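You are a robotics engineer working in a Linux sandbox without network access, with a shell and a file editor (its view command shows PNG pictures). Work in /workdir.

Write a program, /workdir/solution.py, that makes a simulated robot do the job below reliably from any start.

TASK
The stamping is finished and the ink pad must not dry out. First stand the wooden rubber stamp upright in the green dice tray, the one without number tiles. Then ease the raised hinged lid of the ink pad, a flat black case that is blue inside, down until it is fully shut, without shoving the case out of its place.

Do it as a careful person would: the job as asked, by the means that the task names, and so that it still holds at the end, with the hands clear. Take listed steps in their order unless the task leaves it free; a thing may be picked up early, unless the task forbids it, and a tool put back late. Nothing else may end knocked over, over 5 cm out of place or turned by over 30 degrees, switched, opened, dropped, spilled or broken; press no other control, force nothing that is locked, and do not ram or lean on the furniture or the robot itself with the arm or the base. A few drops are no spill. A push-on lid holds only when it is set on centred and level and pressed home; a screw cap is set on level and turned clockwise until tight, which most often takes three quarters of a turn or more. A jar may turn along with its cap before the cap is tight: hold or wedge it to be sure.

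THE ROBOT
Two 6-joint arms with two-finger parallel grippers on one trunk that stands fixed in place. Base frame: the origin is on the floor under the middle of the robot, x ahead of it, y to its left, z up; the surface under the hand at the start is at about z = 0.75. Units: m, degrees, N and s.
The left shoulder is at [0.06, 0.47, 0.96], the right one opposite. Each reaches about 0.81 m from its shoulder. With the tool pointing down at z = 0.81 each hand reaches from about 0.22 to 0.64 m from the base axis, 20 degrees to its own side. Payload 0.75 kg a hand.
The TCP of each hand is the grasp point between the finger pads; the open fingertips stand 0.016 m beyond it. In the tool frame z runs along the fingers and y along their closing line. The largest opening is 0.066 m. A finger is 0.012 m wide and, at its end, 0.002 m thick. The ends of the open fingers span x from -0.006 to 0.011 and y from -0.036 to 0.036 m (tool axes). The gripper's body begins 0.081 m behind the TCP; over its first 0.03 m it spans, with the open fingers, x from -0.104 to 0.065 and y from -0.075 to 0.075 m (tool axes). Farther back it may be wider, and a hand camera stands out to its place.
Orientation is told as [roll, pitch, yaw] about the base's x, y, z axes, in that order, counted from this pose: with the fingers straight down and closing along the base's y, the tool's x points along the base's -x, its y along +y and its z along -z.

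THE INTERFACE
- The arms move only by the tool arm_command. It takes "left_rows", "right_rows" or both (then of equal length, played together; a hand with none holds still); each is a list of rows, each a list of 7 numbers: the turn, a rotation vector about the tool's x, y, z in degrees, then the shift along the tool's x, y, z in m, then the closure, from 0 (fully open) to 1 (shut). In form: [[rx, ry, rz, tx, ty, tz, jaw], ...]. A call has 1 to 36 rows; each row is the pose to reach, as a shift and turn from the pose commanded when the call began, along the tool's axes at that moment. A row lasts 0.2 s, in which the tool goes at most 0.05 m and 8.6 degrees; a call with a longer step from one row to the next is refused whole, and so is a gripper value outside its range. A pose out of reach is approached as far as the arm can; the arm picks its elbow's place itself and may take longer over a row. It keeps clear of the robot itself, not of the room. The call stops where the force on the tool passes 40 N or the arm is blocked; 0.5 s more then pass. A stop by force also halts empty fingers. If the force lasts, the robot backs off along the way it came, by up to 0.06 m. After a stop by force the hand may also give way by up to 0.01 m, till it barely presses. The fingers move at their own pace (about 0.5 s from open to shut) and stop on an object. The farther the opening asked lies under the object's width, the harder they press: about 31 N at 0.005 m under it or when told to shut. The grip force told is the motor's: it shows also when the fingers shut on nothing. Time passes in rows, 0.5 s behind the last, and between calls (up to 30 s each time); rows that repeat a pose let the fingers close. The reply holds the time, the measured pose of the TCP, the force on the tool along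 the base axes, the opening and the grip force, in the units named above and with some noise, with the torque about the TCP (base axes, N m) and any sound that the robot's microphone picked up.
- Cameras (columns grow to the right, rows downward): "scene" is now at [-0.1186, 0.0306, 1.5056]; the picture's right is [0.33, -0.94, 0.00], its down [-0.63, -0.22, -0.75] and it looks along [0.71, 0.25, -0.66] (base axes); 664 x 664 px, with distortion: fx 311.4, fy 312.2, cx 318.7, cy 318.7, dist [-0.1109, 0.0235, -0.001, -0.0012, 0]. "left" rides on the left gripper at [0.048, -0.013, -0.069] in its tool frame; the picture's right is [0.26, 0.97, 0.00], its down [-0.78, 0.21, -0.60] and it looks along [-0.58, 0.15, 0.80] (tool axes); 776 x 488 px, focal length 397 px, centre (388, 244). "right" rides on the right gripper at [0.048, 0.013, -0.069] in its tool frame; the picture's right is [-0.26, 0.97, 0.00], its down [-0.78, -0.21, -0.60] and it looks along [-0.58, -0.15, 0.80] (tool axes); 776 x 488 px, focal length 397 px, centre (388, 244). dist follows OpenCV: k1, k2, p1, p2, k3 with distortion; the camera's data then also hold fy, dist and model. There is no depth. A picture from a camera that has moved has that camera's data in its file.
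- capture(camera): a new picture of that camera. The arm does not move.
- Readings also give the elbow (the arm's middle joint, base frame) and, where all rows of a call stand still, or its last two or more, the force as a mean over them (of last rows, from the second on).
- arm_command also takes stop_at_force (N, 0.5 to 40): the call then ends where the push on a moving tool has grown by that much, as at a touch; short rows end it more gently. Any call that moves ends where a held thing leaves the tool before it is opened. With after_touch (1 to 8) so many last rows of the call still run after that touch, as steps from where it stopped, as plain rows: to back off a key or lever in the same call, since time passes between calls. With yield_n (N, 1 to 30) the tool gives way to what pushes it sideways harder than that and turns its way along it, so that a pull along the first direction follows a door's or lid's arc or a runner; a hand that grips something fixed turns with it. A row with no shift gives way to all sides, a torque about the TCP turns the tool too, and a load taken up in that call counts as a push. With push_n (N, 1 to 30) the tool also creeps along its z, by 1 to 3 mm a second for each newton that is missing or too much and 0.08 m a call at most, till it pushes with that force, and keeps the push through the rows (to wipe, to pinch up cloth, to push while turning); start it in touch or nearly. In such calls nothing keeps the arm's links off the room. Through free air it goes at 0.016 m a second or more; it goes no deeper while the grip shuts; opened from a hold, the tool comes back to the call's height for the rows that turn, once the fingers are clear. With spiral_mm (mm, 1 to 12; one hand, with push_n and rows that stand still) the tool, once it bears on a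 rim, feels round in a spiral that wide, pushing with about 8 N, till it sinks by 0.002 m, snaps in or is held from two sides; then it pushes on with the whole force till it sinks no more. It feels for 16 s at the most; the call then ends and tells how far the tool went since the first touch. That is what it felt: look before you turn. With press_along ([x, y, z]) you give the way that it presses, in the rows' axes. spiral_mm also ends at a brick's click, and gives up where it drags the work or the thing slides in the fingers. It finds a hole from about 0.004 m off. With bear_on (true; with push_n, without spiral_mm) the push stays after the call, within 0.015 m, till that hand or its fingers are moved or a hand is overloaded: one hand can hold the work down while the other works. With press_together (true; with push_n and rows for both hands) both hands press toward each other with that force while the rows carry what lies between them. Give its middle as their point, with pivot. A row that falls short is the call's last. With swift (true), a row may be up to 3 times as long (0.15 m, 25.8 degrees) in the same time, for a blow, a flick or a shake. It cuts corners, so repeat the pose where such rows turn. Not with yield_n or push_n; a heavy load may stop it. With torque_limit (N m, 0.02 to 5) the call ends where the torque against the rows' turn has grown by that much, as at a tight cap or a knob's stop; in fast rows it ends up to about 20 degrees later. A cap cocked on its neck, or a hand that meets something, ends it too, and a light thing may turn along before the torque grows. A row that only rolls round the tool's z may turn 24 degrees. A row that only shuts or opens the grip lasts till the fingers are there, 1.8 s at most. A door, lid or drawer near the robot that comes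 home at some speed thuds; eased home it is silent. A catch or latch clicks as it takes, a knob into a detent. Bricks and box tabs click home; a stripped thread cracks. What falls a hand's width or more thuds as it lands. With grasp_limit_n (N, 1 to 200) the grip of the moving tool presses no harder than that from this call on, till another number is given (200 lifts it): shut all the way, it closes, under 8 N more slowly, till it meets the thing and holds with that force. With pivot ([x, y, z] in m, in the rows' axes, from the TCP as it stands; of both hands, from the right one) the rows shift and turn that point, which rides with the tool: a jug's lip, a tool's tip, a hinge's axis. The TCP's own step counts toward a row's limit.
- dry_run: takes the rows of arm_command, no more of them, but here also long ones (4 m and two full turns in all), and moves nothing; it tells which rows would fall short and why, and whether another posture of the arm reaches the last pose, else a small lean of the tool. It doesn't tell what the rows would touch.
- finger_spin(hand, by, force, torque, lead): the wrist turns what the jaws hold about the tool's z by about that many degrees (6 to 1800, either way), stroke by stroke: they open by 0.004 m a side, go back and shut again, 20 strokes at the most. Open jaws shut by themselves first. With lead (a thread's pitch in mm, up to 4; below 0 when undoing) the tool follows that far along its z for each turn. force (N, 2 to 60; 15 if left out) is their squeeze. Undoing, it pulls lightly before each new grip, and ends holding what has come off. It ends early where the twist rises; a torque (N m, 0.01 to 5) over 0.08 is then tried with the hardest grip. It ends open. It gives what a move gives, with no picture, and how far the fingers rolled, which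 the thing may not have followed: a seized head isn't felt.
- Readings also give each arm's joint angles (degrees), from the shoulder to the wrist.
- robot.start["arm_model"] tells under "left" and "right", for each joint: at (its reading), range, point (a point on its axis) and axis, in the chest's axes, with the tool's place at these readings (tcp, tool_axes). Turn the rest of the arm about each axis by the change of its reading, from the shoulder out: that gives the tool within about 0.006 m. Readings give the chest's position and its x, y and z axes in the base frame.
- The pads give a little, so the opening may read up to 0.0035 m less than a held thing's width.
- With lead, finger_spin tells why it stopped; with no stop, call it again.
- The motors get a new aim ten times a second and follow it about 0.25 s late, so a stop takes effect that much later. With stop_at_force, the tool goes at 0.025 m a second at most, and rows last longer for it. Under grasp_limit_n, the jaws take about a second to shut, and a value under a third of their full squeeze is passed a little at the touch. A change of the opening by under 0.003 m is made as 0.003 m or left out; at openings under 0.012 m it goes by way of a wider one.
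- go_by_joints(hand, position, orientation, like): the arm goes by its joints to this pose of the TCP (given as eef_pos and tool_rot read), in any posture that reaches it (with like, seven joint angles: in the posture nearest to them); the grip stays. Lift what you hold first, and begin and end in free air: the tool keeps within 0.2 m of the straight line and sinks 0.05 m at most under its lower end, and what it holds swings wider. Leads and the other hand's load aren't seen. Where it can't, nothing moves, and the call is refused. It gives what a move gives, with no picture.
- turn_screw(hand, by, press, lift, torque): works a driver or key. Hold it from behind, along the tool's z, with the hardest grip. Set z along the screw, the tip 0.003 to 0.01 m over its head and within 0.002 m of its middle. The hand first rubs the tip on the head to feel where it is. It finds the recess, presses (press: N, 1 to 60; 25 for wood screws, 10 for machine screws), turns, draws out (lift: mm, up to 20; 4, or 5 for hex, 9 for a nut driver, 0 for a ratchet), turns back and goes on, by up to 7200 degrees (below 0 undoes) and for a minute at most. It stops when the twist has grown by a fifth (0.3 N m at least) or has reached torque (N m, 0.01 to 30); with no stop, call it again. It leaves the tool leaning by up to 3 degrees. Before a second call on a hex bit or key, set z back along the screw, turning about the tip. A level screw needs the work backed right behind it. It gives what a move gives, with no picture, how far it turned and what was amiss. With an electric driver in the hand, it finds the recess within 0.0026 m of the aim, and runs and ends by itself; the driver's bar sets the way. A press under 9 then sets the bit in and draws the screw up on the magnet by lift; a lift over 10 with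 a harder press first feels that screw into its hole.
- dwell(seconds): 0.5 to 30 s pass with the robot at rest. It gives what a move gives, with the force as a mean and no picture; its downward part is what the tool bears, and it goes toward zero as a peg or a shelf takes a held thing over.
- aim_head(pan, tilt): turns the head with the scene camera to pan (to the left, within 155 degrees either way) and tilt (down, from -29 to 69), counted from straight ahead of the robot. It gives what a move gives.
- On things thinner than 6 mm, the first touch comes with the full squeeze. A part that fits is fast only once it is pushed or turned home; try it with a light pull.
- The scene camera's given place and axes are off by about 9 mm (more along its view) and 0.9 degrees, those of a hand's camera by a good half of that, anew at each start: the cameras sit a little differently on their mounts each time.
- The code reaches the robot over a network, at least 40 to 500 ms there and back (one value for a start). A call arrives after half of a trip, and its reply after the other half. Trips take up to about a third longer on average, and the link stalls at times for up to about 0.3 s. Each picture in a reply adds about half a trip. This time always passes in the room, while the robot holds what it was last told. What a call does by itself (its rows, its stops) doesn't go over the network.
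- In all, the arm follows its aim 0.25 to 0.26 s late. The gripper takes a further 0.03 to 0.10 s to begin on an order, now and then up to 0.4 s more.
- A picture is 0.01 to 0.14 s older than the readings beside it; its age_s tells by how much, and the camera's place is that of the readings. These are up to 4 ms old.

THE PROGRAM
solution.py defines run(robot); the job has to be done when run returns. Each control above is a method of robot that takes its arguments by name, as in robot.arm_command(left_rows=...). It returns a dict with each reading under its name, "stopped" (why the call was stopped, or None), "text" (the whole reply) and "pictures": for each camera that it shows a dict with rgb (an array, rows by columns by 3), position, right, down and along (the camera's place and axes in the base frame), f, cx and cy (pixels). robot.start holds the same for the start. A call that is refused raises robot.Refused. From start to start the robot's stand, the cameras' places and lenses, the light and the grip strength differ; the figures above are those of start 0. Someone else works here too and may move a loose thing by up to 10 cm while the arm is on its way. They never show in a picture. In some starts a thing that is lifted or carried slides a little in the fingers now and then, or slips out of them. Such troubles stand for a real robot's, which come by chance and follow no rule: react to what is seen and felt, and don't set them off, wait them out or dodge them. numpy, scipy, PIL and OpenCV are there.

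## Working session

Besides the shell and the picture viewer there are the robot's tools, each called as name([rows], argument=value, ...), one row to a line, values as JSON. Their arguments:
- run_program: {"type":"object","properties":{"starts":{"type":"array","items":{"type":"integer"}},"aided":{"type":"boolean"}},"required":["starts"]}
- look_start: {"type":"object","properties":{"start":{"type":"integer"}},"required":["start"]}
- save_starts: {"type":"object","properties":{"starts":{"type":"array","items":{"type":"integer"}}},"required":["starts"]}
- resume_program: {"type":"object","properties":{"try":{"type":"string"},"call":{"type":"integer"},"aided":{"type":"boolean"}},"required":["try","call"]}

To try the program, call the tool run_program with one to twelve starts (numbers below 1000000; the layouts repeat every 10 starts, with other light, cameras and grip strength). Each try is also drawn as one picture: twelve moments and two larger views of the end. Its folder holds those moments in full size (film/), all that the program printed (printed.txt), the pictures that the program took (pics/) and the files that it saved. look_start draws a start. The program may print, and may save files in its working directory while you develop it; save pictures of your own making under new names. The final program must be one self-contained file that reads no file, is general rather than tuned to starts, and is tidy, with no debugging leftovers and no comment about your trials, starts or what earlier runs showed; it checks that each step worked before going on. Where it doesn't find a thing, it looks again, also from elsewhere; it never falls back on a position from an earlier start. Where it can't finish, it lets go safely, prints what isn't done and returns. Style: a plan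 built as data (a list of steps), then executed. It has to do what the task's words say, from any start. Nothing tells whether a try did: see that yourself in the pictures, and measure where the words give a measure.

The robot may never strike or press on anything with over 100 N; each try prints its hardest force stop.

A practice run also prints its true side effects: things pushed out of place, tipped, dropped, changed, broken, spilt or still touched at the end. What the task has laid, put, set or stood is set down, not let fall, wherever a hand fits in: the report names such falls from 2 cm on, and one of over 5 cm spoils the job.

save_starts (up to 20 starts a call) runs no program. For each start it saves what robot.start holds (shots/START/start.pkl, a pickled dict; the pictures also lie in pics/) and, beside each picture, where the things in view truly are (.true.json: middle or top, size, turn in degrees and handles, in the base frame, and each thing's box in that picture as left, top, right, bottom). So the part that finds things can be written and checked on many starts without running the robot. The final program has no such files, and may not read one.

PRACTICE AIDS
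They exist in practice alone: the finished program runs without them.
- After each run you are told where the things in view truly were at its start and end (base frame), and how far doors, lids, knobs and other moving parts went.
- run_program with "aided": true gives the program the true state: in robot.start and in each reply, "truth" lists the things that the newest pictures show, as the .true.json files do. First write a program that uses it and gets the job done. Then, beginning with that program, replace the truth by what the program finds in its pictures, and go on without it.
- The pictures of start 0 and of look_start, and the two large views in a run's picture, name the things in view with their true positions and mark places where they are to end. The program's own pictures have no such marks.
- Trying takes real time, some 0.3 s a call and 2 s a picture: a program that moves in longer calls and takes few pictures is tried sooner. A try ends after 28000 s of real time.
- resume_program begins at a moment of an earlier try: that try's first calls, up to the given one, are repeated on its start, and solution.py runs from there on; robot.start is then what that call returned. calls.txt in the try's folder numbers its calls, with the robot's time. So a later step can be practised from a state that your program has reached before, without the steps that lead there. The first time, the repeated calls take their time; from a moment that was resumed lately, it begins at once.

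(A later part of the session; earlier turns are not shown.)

```bash
cd /workdir && ls && cat build.sh && wc -l src/* && cat src/1_head.py src/4_arm.py
```

```text
__pycache__
a1.py
a10.py
a11.py
a12.py
a13.py
a14.py
a2.py
a3.py
a4.py
a5.py
a6.py
a7.py
a8.py
a9.py
build.sh
exp
fing.pkl
mont.py
pics
runs
shots
solution.py
src
start0
summ.py
view
#!/bin/bash
# build.sh [dbg [extra.py]]
cd /workdir; cat src/[1-9]_*.py > solution.py
[ "$1" = dbg ] && cat exp/dbg.py >> solution.py
[ -n "$2" ] && cat $2 >> solution.py
python3 -m py_compile solution.py && wc -l solution.py
   95 src/1_head.py
   59 src/2_models.py
  251 src/3_vision.py
  122 src/4_arm.py
  323 src/5_job.py
   52 src/6_plan.py
  902 total
"""Stand the rubber stamp in the green dice tray, then ease the ink pad's lid shut.

Things are found by fitting the outlines of simple solid models to colour edges in the
pictures. The head camera gives rough places; the hand camera, calibrated on the fingers
that it sees, gives places relative to the hand. Lengths are in m, angles in degrees.
"""
from copy import copy
from dataclasses import dataclass, replace
from functools import cached_property
from itertools import product

import cv2
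import numpy as np
from scipy.ndimage import map_coordinates
from scipy.optimize import least_squares
from scipy.spatial.transform import Rotation


class Trouble(Exception):
    """A step did not work."""


# ---------------------------------------------------------------- geometry

X, Y, Z = np.eye(3)


def turn(vector):
    return Rotation.from_rotvec(vector, degrees=True).as_matrix()


def turn_vector(matrix):
    return Rotation.from_matrix(matrix).as_rotvec(degrees=True)


def unit(vector):
    return vector / np.maximum(np.linalg.norm(vector, axis=-1, keepdims=True), 1e-12)


def bearing(vector):
    return np.degrees(np.arctan2(vector[1], vector[0]))


def angle_between(a, b):
    return np.degrees(np.arccos(np.clip(unit(a) @ unit(b), -1, 1)))


@dataclass(frozen=True)
class Pose:
    place: np.ndarray
    axes: np.ndarray
    lid: float = 0.0

    def carry(self, points):
        """From this pose's own axes to the outer ones."""
        return np.asarray(points) @ self.axes.T + self.place

    def local(self, points):
        return (np.asarray(points) - self.place) @ self.axes

    def shifted(self, shift):
        return replace(self, place=self.place + shift)

    def __matmul__(self, inner):
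        return Pose(self.carry(inner.place), self.axes @ inner.axes, inner.lid)

    @property
    def inverse(self):
        return Pose(-self.place @ self.axes, self.axes.T)

    def toward(self, other, part):
        swing = turn(part * turn_vector(other.axes @ self.axes.T))
        return Pose(self.place + part * (other.place - self.place), swing @ self.axes)


ORIGIN = Pose(np.zeros(3), np.eye(3))


def box(xs, ys, zs):
    return np.array(list(product(xs, ys, zs)), float)


def rounded_box(xs, ys, zs, radius):
    """A box whose edges are cut back as if rounded."""
    corners = box(xs, ys, zs)
    inward = np.sign(corners.mean(0) - corners) * radius
    return np.vstack([corners + inward * cut for cut in (*(1 - np.eye(3)), *(0.3 + 0.7 * np.eye(3)))])


def lathe(profile):
    """Rings of points about the z axis, from (height, radius) pairs."""
    angles = np.radians(np.arange(0, 360, 15))
    return np.array([[r * np.cos(a), r * np.sin(a), z] for z, r in profile for a in angles])


# ---------------------------------------------------------------- the arm

FINGERS_DOWN = np.diag([-1.0, 1.0, -1.0])
SHOULDERS = {"left": np.array([0.06, 0.47, 0.96]), "right": np.array([0.06, -0.47, 0.96])}
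ROW_TIME = 0.2
ROWS_A_CALL = 36
TURN_A_ROW = 6.0


def leaning(heading, lean):
    """Tool axes with the fingers pointing down and leaning toward that heading."""
    return turn(heading * Z) @ turn(-lean * Y) @ FINGERS_DOWN


class Arm:
    """One arm and its camera. Poses have the places that the arm reads and true attitudes."""

    def __init__(self, robot, side):
        self.robot, self.side = robot, side
        self.shoulder = SHOULDERS[side]
        self.reading = robot.start
        self.commanded = self.measured
        self.gap = WIDEST
        self.skew = np.eye(3)
        self.told_mount = self.measured.inverse @ camera_pose(robot.start["pictures"][side])
        self.mount = self.told_mount
        self.cast = 0.0

    def read(self, name):
        return self.reading[f"{self.side}_{name}"]

    @property
    def measured(self):
        axes = Rotation.from_euler("xyz", self.read("tool_rot"), degrees=True).as_matrix() @ FINGERS_DOWN
        return Pose(np.array(self.read("eef_pos"), float), axes)

    @property
    def pose(self):
        """Where the hand is."""
        return Pose(self.measured.place, self.skew @ self.measured.axes)

    @property
    def aim(self):
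        """Where the hand was last told to go."""
        return Pose(self.commanded.place, self.skew @ self.commanded.axes)

    def heading_to(self, place):
        return bearing(place - self.shoulder)

    def steps(self, waypoints, speed):
        poses = [self.commanded]
        for waypoint in waypoints:
            start, end = poses[-1], Pose(waypoint.place, self.skew.T @ waypoint.axes)
            count = int(np.ceil(max(np.linalg.norm(end.place - start.place) / (speed * ROW_TIME),
                                    np.linalg.norm(turn_vector(end.axes @ start.axes.T)) / TURN_A_ROW, 1)))
            poses += [start.toward(end, k / count) for k in range(1, count + 1)]
        return poses[1:]

    def rows(self, poses):
        changes = [self.commanded.inverse @ pose for pose in poses]
        rows = [[*turn_vector(change.axes), *change.place, 1 - self.gap / WIDEST] for change in changes]
        return {f"{self.side}_rows": np.array(rows).tolist()}

    def move(self, *waypoints, speed=0.1, hold=0):
        poses = self.steps(waypoints, speed)
        poses += poses[-1:] * hold
        for first in range(0, len(poses), ROWS_A_CALL):
            part = poses[first:first + ROWS_A_CALL]
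            self.reading = self.robot.arm_command(**self.rows(part))
            self.commanded = part[-1]
            if self.reading["stopped"]:
                self.commanded = self.measured
                raise Trouble(f"the arm stopped: {self.reading['stopped']}")

    def settle(self):
        """Let the soft joints creep to rest, and count further moves from there."""
        for _ in range(8):
            before = self.measured.place
            self.reading = self.robot.dwell(seconds=1.0)
            if np.linalg.norm(self.measured.place - before) < 0.0003:
                break
        self.commanded = self.measured

    def reach(self, *waypoints, speed=0.1, within=0.004):
        self.move(*waypoints, speed=speed)
        self.settle()
        for _ in range(2):
            if np.linalg.norm(self.measured.place - waypoints[-1].place) > within:
                self.move(waypoints[-1], speed=min(speed, 0.01))
                self.settle()

    def set_gap(self, gap):
        self.gap = gap
        self.move(self.aim, hold=3)

    def picture(self):
        return self.robot.capture(camera=self.side)["pictures"][self.side]

    def look(self):
        picture = self.picture()
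        return View(picture, camera_pose(picture) @ self.told_mount.inverse, self.mount, self.skew, self.cast,
                    finger_parts(self.read("gripper_width"), 0, 0.06))

    def viewpoint(self, target, distance, axes):
        """The pose from which the camera has the target in its clear view above the fingers."""
        return Pose(target - axes @ self.mount.carry(distance * unit(np.array([0, -0.24, 1]))), axes)

    def calibrate(self, pictures):
        """Find how the camera really sits, and its tint, from the open fingers in these pictures."""
        view = View(pictures[0], ORIGIN, self.told_mount)
        on_fingers = view.mask(finger_parts(WIDEST, 0.012, 0.05, -0.003)) > 0
        cast = colour_cast(np.vstack([log_colours(picture["rgb"])[on_fingers] for picture in pictures]))
        view.likeness["grey"] = np.mean([View(picture, cast=cast).colour("grey") for picture in pictures], 0)
        depths = [ORIGIN.shifted(depth * Z) for depth in np.linspace(-0.014, 0.014, 15)]
        matches = [fit(view, fingertips, ORIGIN, place=0.005, attitude=0.3, start=start, reaches=(8, 5, 3))
                   for start in search(view, fingertips, depths, radius=0.012, step=0.001)]
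        best = max(matches, key=lambda match: match.support)
        if best.support < 0.75:
            raise Trouble("the fingers do not stand out in the hand camera's pictures")
        self.mount, self.cast = best.pose.inverse @ self.told_mount, cast
```

```bash
cd /workdir && cat src/5_job.py src/6_plan.py
```

```text
# ---------------------------------------------------------------- the job

CLEAR_HEIGHT = TABLE + 0.16  # the TCP passes over the stamp, the lid and the tray at this height
KNOB_IN_HAND = np.array([0.003, 0, 0.002])
APPROACH = unit(np.array([-0.4, 0, 0.92]))  # in the tool's axes; keeps the stamp in the camera's view
GRIP_LEAN = 35.0
FINGERTIP = np.array([0.004, 0, 0.016])

TAB_REACH = 0.0775
LOWERING_SLOPE = 62.0
# The lower fingertip's way while the lid rests on it: out from the hinge, up from it, speed.
# It leaves the lid between the case's front edge and the end of the tab.
LOWERING = [(0.0625, 0.0256, 0.002), (0.0672, 0.0135, 0.0015), (0.0700, 0.0065, 0.001),
            (0.0742, 0.0015, 0.001), (0.0780, -0.0030, 0.001), (0.0880, -0.0030, 0.002)]


def best_of(matches, support, count):
    good = [match for match in matches if match.support >= support and match.count >= count]
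    return max(good, key=lambda match: match.support * match.count, default=None)


class Job:
    """What is known of the things, and the steps that act on them."""

    def __init__(self, robot):
        self.robot = robot
        self.arms = {side: Arm(robot, side) for side in SHOULDERS}
        self.arm = None
        self.tray = self.pad = self.stamp = None
        self.held = None  # the stamp's pose in the tool's axes
        self.head_error = np.zeros(3)  # what the head camera's places lack
        self.finger_pictures = []

    # -------- looking round

    def spread_arms(self):
        for arm in self.arms.values():
            arm.move(Pose(np.array([0.30, np.sign(arm.shoulder[1]) * 0.40, TABLE + 0.33]), FINGERS_DOWN))

    def head_view(self):
        picture = self.robot.capture(camera="scene")["pictures"]["scene"]
        return View(picture, cast=colour_cast(log_colours(picture["rgb"])))

    def scan(self, finder, name):
        """Turn the head from place to place till the finder sees its thing."""
        for pan, tilt in ((0, 55), (20, 50), (-20, 50), (0, 40), (45, 45), (-45, 45)):
            self.robot.aim_head(pan=pan, tilt=tilt)
            found = finder(self.head_view())
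            if found:
                return found
        raise Trouble(f"the head camera does not show {name}")

    def tray_in(self, view):
        trays = patches(view, "green", TABLE + TRAY_HEIGHT, TRAY_FLOOR)
        return next((tray.shifted(self.head_error) for tray in trays if not has_tiles(view, tray)), None)

    @staticmethod
    def pad_in(view):
        guesses = [Pose(patch.place, patch.axes @ turn(flip * Z), 110.0) for flip in (0, 180)
                   for patch in patches(view, "blue", TABLE + PAD_HEIGHT, np.ptp(BLUE_FACE, axis=0)[:2])]
        best = best_of([fit(view, ink_pad, guess, (0.005, 0.005, 0), (0, 0, 4), lid=10, reaches=(4, 3, 3))
                        for guess in guesses], support=0.4, count=15)
        return best and best.pose

    def survey(self):
        self.tray = self.scan(self.tray_in, "the plain green tray")
        self.pad = self.scan(self.pad_in, "the open ink pad")
        self.arm = self.arms["right" if self.pad.axes[1, 1] > 0 else "left"]  # the side that the lid faces

    def calibrate(self):
        arm = self.arm
        for _ in range(3):
            number = len(self.finger_pictures)
            place = self.pad.place + np.sign(arm.shoulder[1]) * (0.14 + 0.02 * (number % 3)) * Y - 0.06 * X
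            self.travel(Pose(np.array([*place[:2], CLEAR_HEIGHT]), leaning(17 * (number % 5) - 25, 0)), rest=False)
            self.finger_pictures.append(arm.picture())
        arm.calibrate(self.finger_pictures)

    def travel(self, goal, rest=True):
        """Go to a pose by a way that passes over everything near the pad and the tray."""
        arm = self.arm
        over = [pose.shifted(max(CLEAR_HEIGHT - pose.place[2], 0) * Z) for pose in (arm.aim, goal)]
        arm.move(over[0], speed=0.05)
        arm.move(over[1], hold=2)
        if rest:
            arm.reach(goal, speed=0.03)

    def look_down_on(self, target, heading, distance=0.25):
        self.travel(self.arm.viewpoint(target, distance, leaning(heading, 0)))
        return self.arm.look()

    def locate_pad(self, view, radius, lids):
        """Fit the whole ink pad; as it lies level, this also tells the hand's true attitude."""
        guesses = [Pose(self.pad.place, turn(yaw * Z) @ self.pad.axes, lid) for yaw in (-6, 0, 6) for lid in lids]
        starts = search(view, ink_pad, guesses, radius, step=0.004, keep=4)
        best = best_of([fit(view, ink_pad, replace(start, axes=self.pad.axes), 0.02, (0, 0, 1.5), skew=4, lid=15,
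                            reaches=(14, 10, 6, 4, 3)) for start in starts], support=0.6, count=100)
        if best:
            self.pad, self.arm.skew = best.pose, best.skew
        return best

    def find_pad(self):
        for distance, radius, swing in ((0.20, 0.05, 0), (0.28, 0.14, 0), (0.28, 0.14, 30), (0.28, 0.14, -30)):
            heading = (bearing(self.pad.axes[:, 0]) + 90) % 180 - 90 + swing
            view = self.look_down_on(self.pad.carry([0, 0.02, 0.03]), heading, distance)
            if self.locate_pad(view, radius, (self.pad.lid, 0, 80, 110, 140)):
                return
        raise Trouble("the hand camera does not show the ink pad")

    def measure_pad(self):
        """The pad is seen by both cameras, which ties the head's places to the hand's."""
        from_head = self.pad.place
        self.find_pad()
        self.head_error = self.pad.place - from_head
        self.tray = self.tray.shifted(self.head_error)

    # -------- the stamp

    def locate_stamp(self, view, guesses, radius, step, attitude):
        starts = search(view, rubber_stamp, guesses, radius, step, keep=4)
        best = best_of([fit(view, rubber_stamp, start, 0.012, attitude) for start in starts], support=0.7, count=35)
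        return best and best.pose

    def stamp_near(self, view, spot):
        standing = [Pose(np.array([*spot[:2], self.pad.place[2] + KNOB_HEIGHT]), turn(yaw * Z))
                    for yaw in range(0, 180, 15)]
        return self.locate_stamp(view, standing, 0.10, 0.004, (2, 2, 8))

    def find_stamp(self):
        likely = self.stamp.place if self.stamp else self.pad.place
        around = [likely + shift for shift in (0.12 * X, -0.12 * X, 0.12 * Y, -0.12 * Y)]
        for spot in (likely, self.pad.place, self.tray.place, *around):
            spot = np.array([*spot[:2], TABLE + 0.03])
            stamp = self.stamp_near(self.look_down_on(spot, self.arm.heading_to(spot)), spot)
            if stamp:
                self.stamp = stamp
                return
        raise Trouble("the hand camera does not show the stamp")

    def grip_stamp(self):
        arm = self.arm
        axes = leaning(arm.heading_to(self.stamp.place), GRIP_LEAN)

        def short_of_knob(distance):
            return Pose(self.stamp.place - axes @ (KNOB_IN_HAND + distance * APPROACH), axes)

        def look_again(radius):
            guesses = [self.stamp.shifted(rise * radius * Z) for rise in (-0.3, 0, 0.3)]
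            stamp = self.locate_stamp(arm.look(), guesses, radius, radius / 12, 3)
            if not stamp:
                raise Trouble("the stamp is no longer where it was seen")
            self.stamp = replace(self.stamp, place=stamp.place)

        self.travel(short_of_knob(0.08))
        look_again(0.03)
        arm.set_gap(0.054)
        arm.reach(short_of_knob(0.03), speed=0.02)
        look_again(0.012)
        arm.reach(short_of_knob(0), speed=0.01, within=0.0015)
        look_again(0.008)
        if np.linalg.norm(arm.pose.place - short_of_knob(0).place) > 0.002:
            arm.reach(short_of_knob(0), speed=0.003, within=0.0015)
        self.held = arm.pose.inverse @ self.stamp
        arm.set_gap(0)
        self.check_grip()

    def check_grip(self):
        if not 0.018 < self.arm.read("gripper_width") < 0.036:
            raise Trouble("the stamp's knob is not between the fingers")

    def standing_at(self, foot):
        """The hand's pose that has the held stamp stand upright on that point."""
        arm = self.arm
        axes = leaning(arm.heading_to(foot), GRIP_LEAN)
        up = axes @ self.held.axes[:, 2]
        axes = turn(unit(np.cross(up, Z)) * angle_between(up, Z)) @ axes
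        return Pose(foot + KNOB_HEIGHT * Z - axes @ self.held.place, axes)

    def spot_in_tray(self):
        """A point of the tray's floor, well clear of its rim, a little toward the arm."""
        toward_arm = np.clip(self.tray.local(self.arm.shoulder)[:2], -0.025, 0.025)
        return self.tray.carry([*toward_arm, 0])

    def carry_stamp(self):
        arm = self.arm
        foot_height = self.pad.place[2] + TAB_REACH + 0.02
        arm.move(arm.aim.shifted((foot_height + KNOB_HEIGHT - self.stamp.place[2]) * Z), speed=0.04)
        self.check_grip()
        self.tray = self.tray_in(self.head_view()) or self.tray
        arm.move(self.standing_at(np.array([*self.spot_in_tray()[:2], foot_height])), speed=0.06, hold=4)
        self.check_grip()

    def feel_down(self, depth):
        """Sink in small steps till the hand stalls; then take most of the weight off again."""
        arm = self.arm
        heights, forces = [], []
        for _ in range(int(depth / 0.004) + 3):
            arm.move(arm.aim.shifted(-0.004 * Z), speed=0.0035, hold=2)
            heights.append(arm.measured.place[2])
            forces.append(arm.read("mean force")[2])
            stalled = sum(height - heights[-1] < 0.002 for height in heights[:-1])
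            if stalled >= 3 or stalled == 2 and forces[-1] - forces[-3] > 1.5:
                arm.move(arm.aim.shifted((heights[-1] - arm.aim.place[2] - 0.004) * Z), speed=0.01)
                return
        raise Trouble("the stamp does not come to stand on anything")

    def set_stamp_down(self):
        arm = self.arm
        spot = self.spot_in_tray()
        arm.reach(self.standing_at(spot + 0.022 * Z), speed=0.03)
        self.check_grip()
        self.feel_down(0.04)
        self.check_grip()
        self.stamp = arm.pose @ self.held
        self.let_go()

    def let_go(self):
        arm = self.arm
        arm.set_gap(0.054)
        self.held = None
        arm.move(arm.aim.shifted(0.03 * Z - 0.04 * arm.aim.axes[:, 2]), speed=0.025)
        arm.set_gap(WIDEST)

    def check_stamp(self):
        self.find_stamp()
        inside = np.abs(self.tray.local(self.stamp.place)[:2]) < TRAY_FLOOR / 2 - 0.02
        if not inside.all() or angle_between(self.stamp.axes[:, 2], Z) > 10:
            raise Trouble("the stamp does not stand upright in the tray")

    # -------- the lid

    def at_lid(self, out, up, slope, aside=0.0):
        """The hand's pose with its fingers sloping down toward the hinge, closing across it.

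        The point `aside` in front of the middle between the fingertips lies `out` and `up` from the hinge.
        """
        axes = self.pad.axes @ turn((90 - slope) * X) @ FINGERS_DOWN
        point = self.pad.carry(HINGE + [0, -out, up]) + aside * axes[:, 1]
        if self.pad.axes[0, 0] < 0:  # keep the camera on the robot's side
            axes = axes @ turn(180 * Z)
        return Pose(point - axes @ FINGERTIP, axes)

    def astride(self, lid, depth=0.012):
        """The hand's pose with the lid's edge midway between the fingers, that deep."""
        slope = np.interp(lid, (55, 111, 150), (LOWERING_SLOPE, 90, 115))
        tab, fingers = np.radians([lid + 3.5, slope])
        return self.at_lid(TAB_REACH * np.cos(tab) - depth * np.cos(fingers),
                           TAB_REACH * np.sin(tab) - depth * np.sin(fingers), slope)

    def track_pad(self, lids):
        """Refit the ink pad from close by, where only a part of it shows."""
        view = self.arm.look()
        matches = [fit(view, ink_pad, replace(self.pad, lid=lid), 0.003, skew=0.8, lid=6, reaches=(24, 14, 10, 6, 4, 3))
                   for lid in lids]
        best = best_of(matches, support=0.65, count=100)
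        if best:
            self.pad, self.arm.skew = best.pose, best.skew
        return best

    def straddle_lid(self):
        arm = self.arm
        if self.pad.lid < 15:
            return
        arm.reach(self.astride(self.pad.lid, depth=-0.03), speed=0.04)
        if not self.track_pad([self.pad.lid]):
            raise Trouble("the ink pad is no longer where it was seen")
        arm.set_gap(0.036)
        arm.reach(self.astride(self.pad.lid, depth=-0.008), speed=0.01, within=0.002)
        arm.reach(self.astride(self.pad.lid), speed=0.006, within=0.002)
        arm.set_gap(0.028)

    def swing_lid(self, start, end, speed):
        self.arm.reach(*[self.astride(lid) for lid in np.linspace(start, end, int(abs(end - start) / 5) + 2)[1:]],
                       speed=speed, within=0.002)

    def tip_lid(self):
        """The upper finger pushes the lid till its own weight lays it on the lower one."""
        arm = self.arm
        if self.pad.lid < 15:
            return
        self.swing_lid(self.pad.lid, 62, 0.004)
        if not self.track_pad([62, 70, 78]):
            raise Trouble("the lid has not come along with the fingers")
        arm.set_gap(0.018)
        self.swing_lid(62, 40, 0.0025)
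        self.track_pad([32, 38, 44])

    def lower_lid(self):
        arm = self.arm
        if self.pad.lid < 15:
            return
        for gap in (0.022, 0.026, 0.030, 0.034):  # so that the upper finger ends above the shut lid
            arm.set_gap(gap)
        arm.settle()
        self.track_pad([24, 29, 34])
        for out, up, speed in LOWERING:
            arm.move(self.at_lid(out, up, LOWERING_SLOPE, arm.read("gripper_width") / 2), speed=speed)
        arm.move(self.at_lid(0.11, 0.03, LOWERING_SLOPE, arm.gap / 2), speed=0.015)
        arm.set_gap(WIDEST)
        self.pad = replace(self.pad, lid=0.0)

    def check_lid(self):
        self.find_pad()
        if self.pad.lid > 8:
            raise Trouble("the lid is not shut")

    # -------- getting clear

    def withdraw(self):
        """Let go of everything, without letting it fall, and lift the hand."""
        arm = self.arm
        if not arm:
            return
        arm.settle()
        if self.held:
            self.stamp = arm.pose @ self.held
            if arm.read("gripper_width") > 0.01:
                self.feel_down(arm.pose.place[2] - TABLE)
            self.let_go()
        self.travel(arm.aim.shifted(max(CLEAR_HEIGHT + 0.05 - arm.aim.place[2], 0) * Z), rest=False)
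        arm.set_gap(WIDEST)


# ---------------------------------------------------------------- the plan

@dataclass(frozen=True)
class Step:
    name: str
    action: object  # raises Trouble where its own check fails
    back_to: str = ""  # the step to go on from after trouble; by default this one


def make_plan(job):
    return [
        Step("move the arms out of the view", job.spread_arms),
        Step("find the tray and the ink pad", job.survey),
        Step("calibrate the hand camera", job.calibrate),
        Step("measure the ink pad", job.measure_pad),
        Step("find the stamp", job.find_stamp),
        Step("grip the stamp", job.grip_stamp, back_to="find the stamp"),
        Step("carry the stamp over the tray", job.carry_stamp, back_to="find the stamp"),
        Step("stand the stamp in the tray", job.set_stamp_down, back_to="find the stamp"),
        Step("see that the stamp stands in the tray", job.check_stamp, back_to="find the stamp"),
        Step("find the lid", job.find_pad),
        Step("put a finger on each side of the lid", job.straddle_lid, back_to="find the lid"),
        Step("tip the lid onto the lower finger", job.tip_lid, back_to="find the lid"),
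        Step("ease the lid down", job.lower_lid, back_to="find the lid"),
        Step("see that the lid is shut", job.check_lid, back_to="find the lid"),
        Step("move the hand clear", job.withdraw),
    ]


def execute(plan, recover, troubles, setbacks=8):
    """Run the steps, going back after trouble; returns those that are left undone."""
    names = [step.name for step in plan]
    position = 0
    while position < len(plan) and setbacks >= 0:
        step = plan[position]
        try:
            step.action()
            position += 1
        except troubles as trouble:
            print(f"Could not {step.name}: {trouble}")
            position, setbacks = names.index(step.back_to or step.name), setbacks - 1
            try:
                recover()
            except troubles as second:
                print(f"Could not get clear: {second}")
    return names[position:]


def run(robot):
    job = Job(robot)
    undone = execute(make_plan(job), job.withdraw, (Trouble, robot.Refused))
    print("Not done: " + "; ".join(undone) if undone else "The stamp stands in the tray and the ink pad is shut.")
```

```bash
cd /workdir && cat src/2_models.py src/3_vision.py; cat exp/kin.py exp/dbg.py
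```

```text
# ---------------------------------------------------------------- what the things look like

@dataclass(frozen=True)
class Layer:
    """Convex parts of one colour, and parts that may stand in front of them."""
    colour: str
    parts: list
    blockers: list


TABLE = 0.75
WIDEST = 0.066  # the gripper's opening

# The ink pad's axes: from the middle of the blue face, x along the hinge, y toward it, z up.
PAD_HEIGHT = 0.009
HINGE = np.array([0, 0.0365, 0])
BLUE_FACE = box((-0.051, 0.051), (-0.0317, 0.0317), [0])
CASE = rounded_box((-0.056, 0.056), (-0.0366, 0.0366), (-0.0062, -0.003), 0.001)
LID = rounded_box((-0.055, 0.055), (-0.0724, 0.001), (0.0009, 0.008), 0.0015)  # from the hinge, when shut
TAB = rounded_box((-0.015, 0.015), (-0.0775, -0.071), (0.0042, 0.007), 0.0008)

# The stamp's axes: from the middle of its knob, x along its block, z away from its foot.
KNOB_HEIGHT = 0.061
BLOCK = rounded_box((-0.031, 0.031), (-0.0147, 0.0147), (-0.055, -0.0437), 0.0023)
LABELS = [box((-0.028, 0.028), (side * 0.0135, side * 0.0147), (-0.057, -0.051)) for side in (-1, 1)]
NECK = lathe([(-0.0437, 0.0077), (-0.025, 0.007)])
KNOB = lathe([(-0.025, 0.007), (-0.005, 0.0157), (0, 0.0161), (0.005, 0.0156), (0.010, 0.0128), (0.017, 0)])


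# The tray's axes: from the middle of its green floor, x along its longer side, z up.
TRAY_HEIGHT = 0.006
TRAY_FLOOR = np.array([0.216, 0.166])


def lid_pose(pad):
    return pad @ Pose(HINGE, turn(-pad.lid * X))


def ink_pad(pad):
    lid = [lid_pose(pad).carry(part) for part in (LID, TAB)]
    return [Layer("blue", [pad.carry(BLUE_FACE)], lid), Layer("grey", [pad.carry(CASE)] + lid, [])]


def rubber_stamp(stamp):
    return [Layer("varnish", [stamp.carry(part) for part in (BLOCK, NECK, KNOB)], [stamp.carry(part) for part in LABELS])]


def finger_parts(gap, near, far, margin=0.0):
    """Both fingers in the tool's axes, between two distances back from their ends."""
    return [np.array([[x, side * (gap / 2 + y), 0.016 - s] for s in (near, far)
                      for x in (-0.0009 - 0.314 * s - margin, 0.0086 + 0.225 * s + margin)
                      for y in (0.074 * s - margin, 0.0022 + 0.359 * s + margin)]) for side in (-1, 1)]


def fingertips(hand):
    tips, roots = finger_parts(WIDEST, 0, 0.026), finger_parts(WIDEST, 0.024, 0.05, 0.001)
    return [Layer("grey", [hand.carry(part) for part in tips], [hand.carry(part) for part in roots])]


# ---------------------------------------------------------------- pictures

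def ramp(values, low, high):
    return np.clip((values - low) / (high - low), 0, 1).astype(np.float32)


COLOURS = {  # each from the logarithms of red, green and blue to a likeness between 0 and 1
    "blue": lambda r, g, b: ramp(b - np.maximum(r, g), 0.2, 0.75),
    "green": lambda r, g, b: ramp(np.minimum(g - r, g - b + 0.2), 0.05, 0.35),
    "wood": lambda r, g, b: ramp(np.minimum(g - b, r - g + 0.2), 0.0, 0.35),
    "varnish": lambda r, g, b: ramp(np.minimum(g - b, r - g + 0.2) + 0.5 * np.maximum(np.minimum(r, g) - 4.4, 0), 0.0, 0.35),
    "grey": lambda r, g, b: 1 - ramp(np.maximum(r, g) - np.minimum(np.minimum(r, g), b), 0.05, 0.3),
}


def log_colours(rgb):
    return np.log(cv2.GaussianBlur(rgb.astype(np.float32), (0, 0), 0.8) + 8)


def colour_cast(logs):
    """The tint of pixels that are grey on the whole."""
    logs = logs.reshape(-1, 3)
    return np.median(logs - logs[:, 1:2], 0)


def sample(image, pixels):
    return map_coordinates(image, [pixels[..., 1], pixels[..., 0]], order=1, mode="nearest")


def camera_pose(picture):
    axes = np.column_stack([picture["right"], picture["down"], picture["along"]])
    return Pose(np.array(picture["position"], float), Rotation.from_matrix(axes).as_matrix())


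class View:
    """A picture and where it was taken from.

    A hand's camera is placed by the tool's reading, which is turned by `skew` about the TCP
    to give the true attitude, and by the camera's `mount` on the tool.
    """

    def __init__(self, picture, holder=None, mount=ORIGIN, skew=np.eye(3), cast=0.0, fingers=()):
        self.holder = holder or camera_pose(picture)
        self.mount = mount
        self.skew = skew
        self.focal = np.array([picture["f"], picture.get("fy", picture["f"])])
        self.centre = np.array([picture["cx"], picture["cy"]])
        self.radial = np.array(picture.get("dist", np.zeros(5)))[:2]
        self.logs = log_colours(picture["rgb"]) - np.float32(cast)
        self.size = np.array(self.logs.shape[1::-1])
        self.likeness = {}
        self.fingers = fingers

    def skewed(self, skew):
        other = copy(self)
        other.skew, other.hidden = skew, self.hidden
        return other

    def tool(self, skew=None):
        return Pose(self.holder.place, (self.skew if skew is None else skew) @ self.holder.axes)

    def camera(self, skew=None):
        return self.tool(skew) @ self.mount

    def colour(self, name):
        if name not in self.likeness:
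            self.likeness[name] = COLOURS[name](*np.moveaxis(self.logs, 2, 0))
        return self.likeness[name]

    def project(self, points, skew=None):
        seen = self.camera(skew).local(points)
        flat = seen[..., :2] / np.maximum(seen[..., 2:], 0.005)
        square = np.minimum((flat ** 2).sum(-1, keepdims=True), 4)
        return flat * (1 + self.radial[0] * square + self.radial[1] * square ** 2) * self.focal + self.centre

    def on_level(self, pixels, height):
        """The points at that height that show at these pixels."""
        flat = bent = (np.asarray(pixels) - self.centre) / self.focal
        for _ in range(8):
            square = (flat ** 2).sum(-1, keepdims=True)
            flat = bent / (1 + self.radial[0] * square + self.radial[1] * square ** 2)
        camera = self.camera()
        rays = np.concatenate([flat, np.ones_like(flat[..., :1])], -1) @ camera.axes.T
        return camera.place + rays * (height - camera.place[2]) / np.minimum(rays[..., 2:], -0.05)

    def mask(self, parts):
        image = np.zeros(self.size[::-1], np.uint8)
        for part in parts:
            cv2.fillConvexPoly(image, cv2.convexHull(np.round(self.project(part)).astype(np.int32)), 1)
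        return image

    @cached_property
    def hidden(self):
        """Where the fingers or the picture's border keep an edge from being seen."""
        image = self.mask(self.tool().carry(part) for part in self.fingers)
        image[[0, -1]] = image[:, [0, -1]] = 1
        return cv2.dilate(image, np.ones((9, 9), np.uint8))

    def pick(self, image, pixels):
        pixels = np.clip(np.round(pixels), 0, self.size - 1).astype(int)
        return image[pixels[..., 1], pixels[..., 0]]


@dataclass
class Outline:
    """Points along a layer's visible outline, each lying between two corners of its parts."""
    first: np.ndarray
    second: np.ndarray
    share: np.ndarray
    normals: np.ndarray

    def points(self, layer):
        corners = np.vstack(layer.parts)
        return corners[self.first] * (1 - self.share[:, None]) + corners[self.second] * self.share[:, None]


def trace(view, layer, spacing=4.0, clip=True):
    pieces, offset = [], 0
    for part in layer.parts:
        pixels = view.project(part).astype(np.float32)
        hull = cv2.convexHull(pixels, returnPoints=False).ravel()
        sides = pixels[np.roll(hull, -1)] - pixels[hull]
        lengths = np.linalg.norm(sides, axis=1)
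        ends = np.cumsum(lengths)
        along = np.linspace(0, ends[-1], int(np.clip(ends[-1] / spacing, 16, 600)), endpoint=False)
        side = np.minimum(np.searchsorted(ends, along, side="right"), len(hull) - 1)
        share = 1 - (ends[side] - along) / np.maximum(lengths[side], 1e-6)
        pieces.append((offset + hull[side], offset + np.roll(hull, -1)[side], share,
                       unit(sides[side][:, ::-1] * [1, -1])))
        offset += len(part)
    outline = Outline(*map(np.concatenate, zip(*pieces)))
    pixels = view.project(outline.points(layer))
    seen = view.pick(view.mask(layer.parts + layer.blockers), pixels + 2 * outline.normals) == 0
    seen &= view.pick(view.mask(layer.blockers), pixels - 2 * outline.normals) == 0
    if clip:
        seen &= view.pick(view.hidden, pixels) == 0
    return Outline(outline.first[seen], outline.second[seen], outline.share[seen], outline.normals[seen])


def snap(image, pixels, normals, reach):
    """The nearest clear outward fall of the image along each normal, and whether there is one."""
    steps = np.arange(-reach - 1.5, reach + 1.51, 0.5)
    lines = pixels[:, None] + steps[:, None] * normals[:, None]
    tangents = (normals[:, ::-1] * [1, -1])[:, None]
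    profile = np.mean([sample(image, lines + k * tangents) for k in (-1.5, 0, 1.5)], 0)
    fall, steps = profile[:, :-6] - profile[:, 6:], steps[3:-3]
    best = np.argmax(fall * (1 - 0.4 * (steps / reach) ** 2), 1)
    peak = fall[np.arange(len(fall)), best]
    weights = np.clip(fall - peak[:, None] / 2, 0, None) * (np.abs(steps - steps[best, None]) <= 2.5)
    offsets = (weights * steps).sum(1) / np.maximum(weights.sum(1), 1e-9)
    return pixels + offsets[:, None] * normals, peak > 0.15


@dataclass(frozen=True)
class Match:
    pose: Pose
    skew: np.ndarray
    support: float  # the share of the visible outline that lies on an edge
    count: int  # how many points of the outline lie on an edge


def fit(view, model, guess, place, attitude=(0, 0, 0), skew=0.0, lid=0.0, start=None, reaches=(10, 6, 4, 3)):
    """Bring the model's outline onto the picture's edges.

    place, attitude, skew and lid tell how far off the guess and the view's skew may be.
    """
    slack = np.concatenate([np.broadcast_to(s, n) for s, n in ((place, 3), (attitude, 3), (skew, 3), (lid, 1))])
    free = slack > 0

    def state(x):
        change = np.zeros(10)
        change[free] = x * slack[free]
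        pose = Pose(guess.place + change[:3], turn(change[3:6]) @ guess.axes, guess.lid + change[9])
        return pose, turn(change[6:9]) @ view.skew

    def misfit(x):
        pose, skewed = state(x)
        return np.concatenate([((view.project(o.points(layer), skewed) - edges) * o.normals).sum(1)[found]
                               for layer, o, (edges, found) in zip(model(pose), outlines, snapped)])

    def cost(x):
        errors = misfit(x) / scale
        return np.concatenate([np.sign(errors) * np.sqrt(np.log1p(errors ** 2)), x])

    start = start or guess
    x = np.r_[start.place - guess.place, turn_vector(start.axes @ guess.axes.T), 0, 0, 0, start.lid - guess.lid]
    x = x[free] / slack[free]
    for reach in reaches:
        pose, skewed = state(x)
        trial = view.skewed(skewed)
        layers = model(pose)
        outlines = [trace(trial, layer) for layer in layers]
        snapped = [snap(view.colour(layer.colour), trial.project(o.points(layer)), o.normals, reach)
                   for layer, o in zip(layers, outlines)]
        scale = max(reach / 4, 1.0)
        x = least_squares(cost, x, method="lm", max_nfev=25 * len(x), xtol=1e-4, ftol=1e-4).x
    count = int((np.abs(misfit(x)) < 1.5).sum())
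    return Match(*state(x), count / max(sum(len(o.share) for o in outlines), 1), count)


def search(view, model, guesses, radius, step, keep=3):
    """Slide each guess over a level grid; the poses whose outlines have the most contrast."""
    ticks = np.arange(-round(radius / step), round(radius / step) + 1) * step
    shifts = box(ticks, ticks, [0])
    soft, ranked = {}, []
    for guess in guesses:
        contrast, count = np.zeros(len(shifts)), 1
        for layer in model(guess):
            if layer.colour not in soft:
                soft[layer.colour] = cv2.GaussianBlur(view.colour(layer.colour), (0, 0), 1.5)
            outline = trace(view, layer, spacing=8, clip=False)
            pixels = view.project(outline.points(layer) + shifts[:, None])
            fall = (view.pick(soft[layer.colour], pixels - 4 * outline.normals)
                    - view.pick(soft[layer.colour], pixels + 4 * outline.normals))
            contrast += (fall * (view.pick(view.hidden, pixels) == 0)).sum(1)
            count += len(outline.share)
        ranked.append((contrast.max() / count, guess.shifted(shifts[contrast.argmax()])))
    return [pose for _, pose in sorted(ranked, key=lambda entry: -entry[0])[:keep]]


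def patches(view, colour, height, size):
    """Level rectangles of that colour and about that size, the best first."""
    mask = cv2.morphologyEx((view.colour(colour) > 0.55).astype(np.uint8), cv2.MORPH_CLOSE, np.ones((5, 5), np.uint8))
    found = []
    for contour in cv2.findContours(mask, cv2.RETR_EXTERNAL, cv2.CHAIN_APPROX_NONE)[0]:
        if cv2.contourArea(contour) < 40:
            continue
        middle, sides, yaw = cv2.minAreaRect(view.on_level(contour[:, 0], height)[:, :2].astype(np.float32))
        if sides[0] < sides[1]:
            sides, yaw = sides[::-1], yaw + 90
        mismatch = np.abs(np.log(np.maximum(sides, 1e-3) / np.asarray(size))).max()
        if mismatch < 0.35:
            found.append((mismatch, Pose(np.array([*middle, height]), turn(((yaw + 90) % 180 - 90) * Z))))
    return [pose for _, pose in sorted(found, key=lambda entry: entry[0])]


def share_of(view, image, part):
    """The mean of the image over the unhidden pixels of a convex part."""
    region = (view.mask([part]) > 0) & (view.hidden == 0)
    return float(image[region].mean()) if region.any() else 0.0


def has_tiles(view, tray):
    """Number tiles show as pale patches in a tray or along its rim."""
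    half = TRAY_FLOOR / 2 + 0.01
    space = tray.carry(box((-half[0], half[0]), (-half[1], half[1]), (0, 0.05)))
    darkest = view.logs.min(2)
    pale = (darkest > np.median(darkest) + 1.0) & (np.ptp(view.logs, axis=2) < 0.4)
    return share_of(view, pale, space) > 0.04


class Kin:
    USE = [0, 1, 3, 4, 5, 6]
    def __init__(s, start, h):
        m = start['arm_model'][h]; A = np.array(start['chest axes']).T; c = np.array(start['chest position'])
        s.at = np.array(m['at'])[s.USE]; s.rng = np.array(m['range'])[s.USE]
        s.pt = np.array(m['point'])[s.USE] @ A.T + c
        ax = np.array(m['axis'])[s.USE] @ A.T; s.ax = ax / np.linalg.norm(ax, axis=1)[:, None]
        s.tcp = A @ m['tcp'] + c; s.R = Rot.from_matrix(A @ np.array(m['tool_axes']).T).as_matrix()
    def fk(s, q):
        R, t = np.eye(3), np.zeros(3); ax = []; pt = []
        for a, p, M in zip(s.ax, s.pt, Rot.from_rotvec(s.ax * np.radians(q - s.at)[:, None]).as_matrix()):
            ax.append(R @ a); pt.append(R @ p + t)
            t = t + R @ (p - M @ p); R = R @ M
        p = R @ s.tcp + t
        J = np.vstack([np.cross(ax, p - np.array(pt)).T, np.array(ax).T])
        return p, R @ s.R, J
    def ik(s, p, R, q):
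        q = np.array(q, float)
        for _ in range(40):
            pk, Rk, J = s.fk(q)
            e = np.r_[p - pk, Rot.from_matrix(R @ Rk.T).as_rotvec()]
            if np.abs(e).max() < 1e-5: break
            d = np.degrees(J.T @ np.linalg.solve(J @ J.T + 1e-6 * np.eye(6), e))
            q = np.clip(q + d * min(1, 15 / np.abs(d).max()), *s.rng.T)
        return q


# ======== debugging wrapper (practice only)
import pickle, sys, traceback
np.set_printoptions(precision=1, suppress=True, linewidth=160)
LOG = []; OUT = []; NOW = {'truth': {}, 'step': '', 'clock': 0}
def say(*a): OUT.append(' '.join(map(str, a)))
def T(name): return NOW['truth'].get(name, {})
class Spy:
    def __init__(s, robot): s.r = robot; s.Refused = robot.Refused; s.start = robot.start; s.keep('start', {}, robot.start)
    def keep(s, name, kw, rep):
        for t in rep.get('truth') or []:
            n = t['name'] + ('top' if 'top' in t else ''); old = NOW['truth'].get(n)
            if old and n in ('dice tray', 'ink pad') and np.abs(np.subtract(old['centre'], t['centre'])).max() > .004: print('# MOVED', NOW['step'], n, old['centre'], t['centre'], t['yaw'])
            if old and n == 'rubber stamp' and not NOW.get('job', lambda: None)() and np.abs(np.subtract(old['centre'], t['centre'])).max() > .006: print('# stamp', NOW['step'], t['centre'], t['yaw'], t['tilt'])
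            NOW['truth'][n] = t
        NOW['clock'] = rep.get('clock', NOW['clock'])
        rep = dict(rep); rep['pictures'] = {k: dict(v, rgb=cv2.imencode('.png', v['rgb'], [cv2.IMWRITE_PNG_COMPRESSION, 1])[1]) for k, v in rep.get('pictures', {}).items()}
        LOG.append(('call', NOW['step'], name, kw, rep))
        if rep.get('heard'): print('# heard', NOW['step'], rep['heard'], NOW['clock'])
        if name in ('arm_command', 'dwell') and 'lid' in NOW['step']: say('   ', name[:5], NOW['clock'], 'lid', T('ink pad lid').get('now'), T('ink pad').get('centre'), T('ink pad').get('yaw'), rep['right_eef_pos'], rep['right_gripper_width'])
    def __getattr__(s, name):
        def call(**kw):
            rep = getattr(s.r, name)(**kw); s.keep(name, kw, rep); return rep
        return call
_best_of = best_of
def best_of(matches, support, count):
    b = _best_of(matches, support, count); who = sys._getframe(1).f_code.co_name
    m = b or max(matches, key=lambda m: m.support, default=None)
    if m:
        t = T('rubber stamp').get('handles', [None])[0] if 'stamp' in who else T('ink pad').get('centre') and np.add(T('ink pad')['centre'], [0, 0, .003])
        say(' ', who, 'OK' if b else 'FAIL', 'sup %.2f n %d' % (m.support, m.count), 'off', None if t is None else (m.pose.place - t) * 1e3, 'rot', turn_vector(m.pose.axes), 'skew', turn_vector(m.skew), 'lid %.1f' % m.pose.lid, T('ink pad lid').get('now'), 'others', [round(x.support, 2) for x in matches])
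        LOG.append(('fit', NOW['step'], who, dict(place=m.pose.place, axes=m.pose.axes, lid=m.pose.lid, skew=m.skew, support=m.support, count=m.count, ok=bool(b)), None))
    return b
_make_plan = make_plan
def make_plan(job):
    NOW['job'] = lambda: job.held
    def wrap(step):
        def action():
            NOW['step'] = step.name; say('==', step.name, NOW['clock'], T('rubber stamp').get('centre'), T('rubber stamp').get('tilt'))
            try: step.action()
            except Trouble as e: say('TROUBLE', e); raise
            finally:
                if 'calibrate' in step.name:
                    a = job.arm; say('  mount', (a.mount.place - a.told_mount.place) * 1e3, a.cast * 100, 'tray', job.tray.place * 1e3, T('dice traytop').get('top'))
                    LOG.append(('cal', '', '', dict(mount=(a.mount.place, a.mount.axes), told=(a.told_mount.place, a.told_mount.axes), cast=a.cast), None))
        return replace(step, action=action)
    return [wrap(s) for s in _make_plan(job)]
_run = run
def run(robot):
    try: _run(Spy(robot))
    except Exception: print(traceback.format_exc()[-900:])
    finally:
        pickle.dump(LOG, open('log2.pkl', 'wb')); open('dbg.txt', 'w').write('\n'.join(OUT) + '\n')
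```

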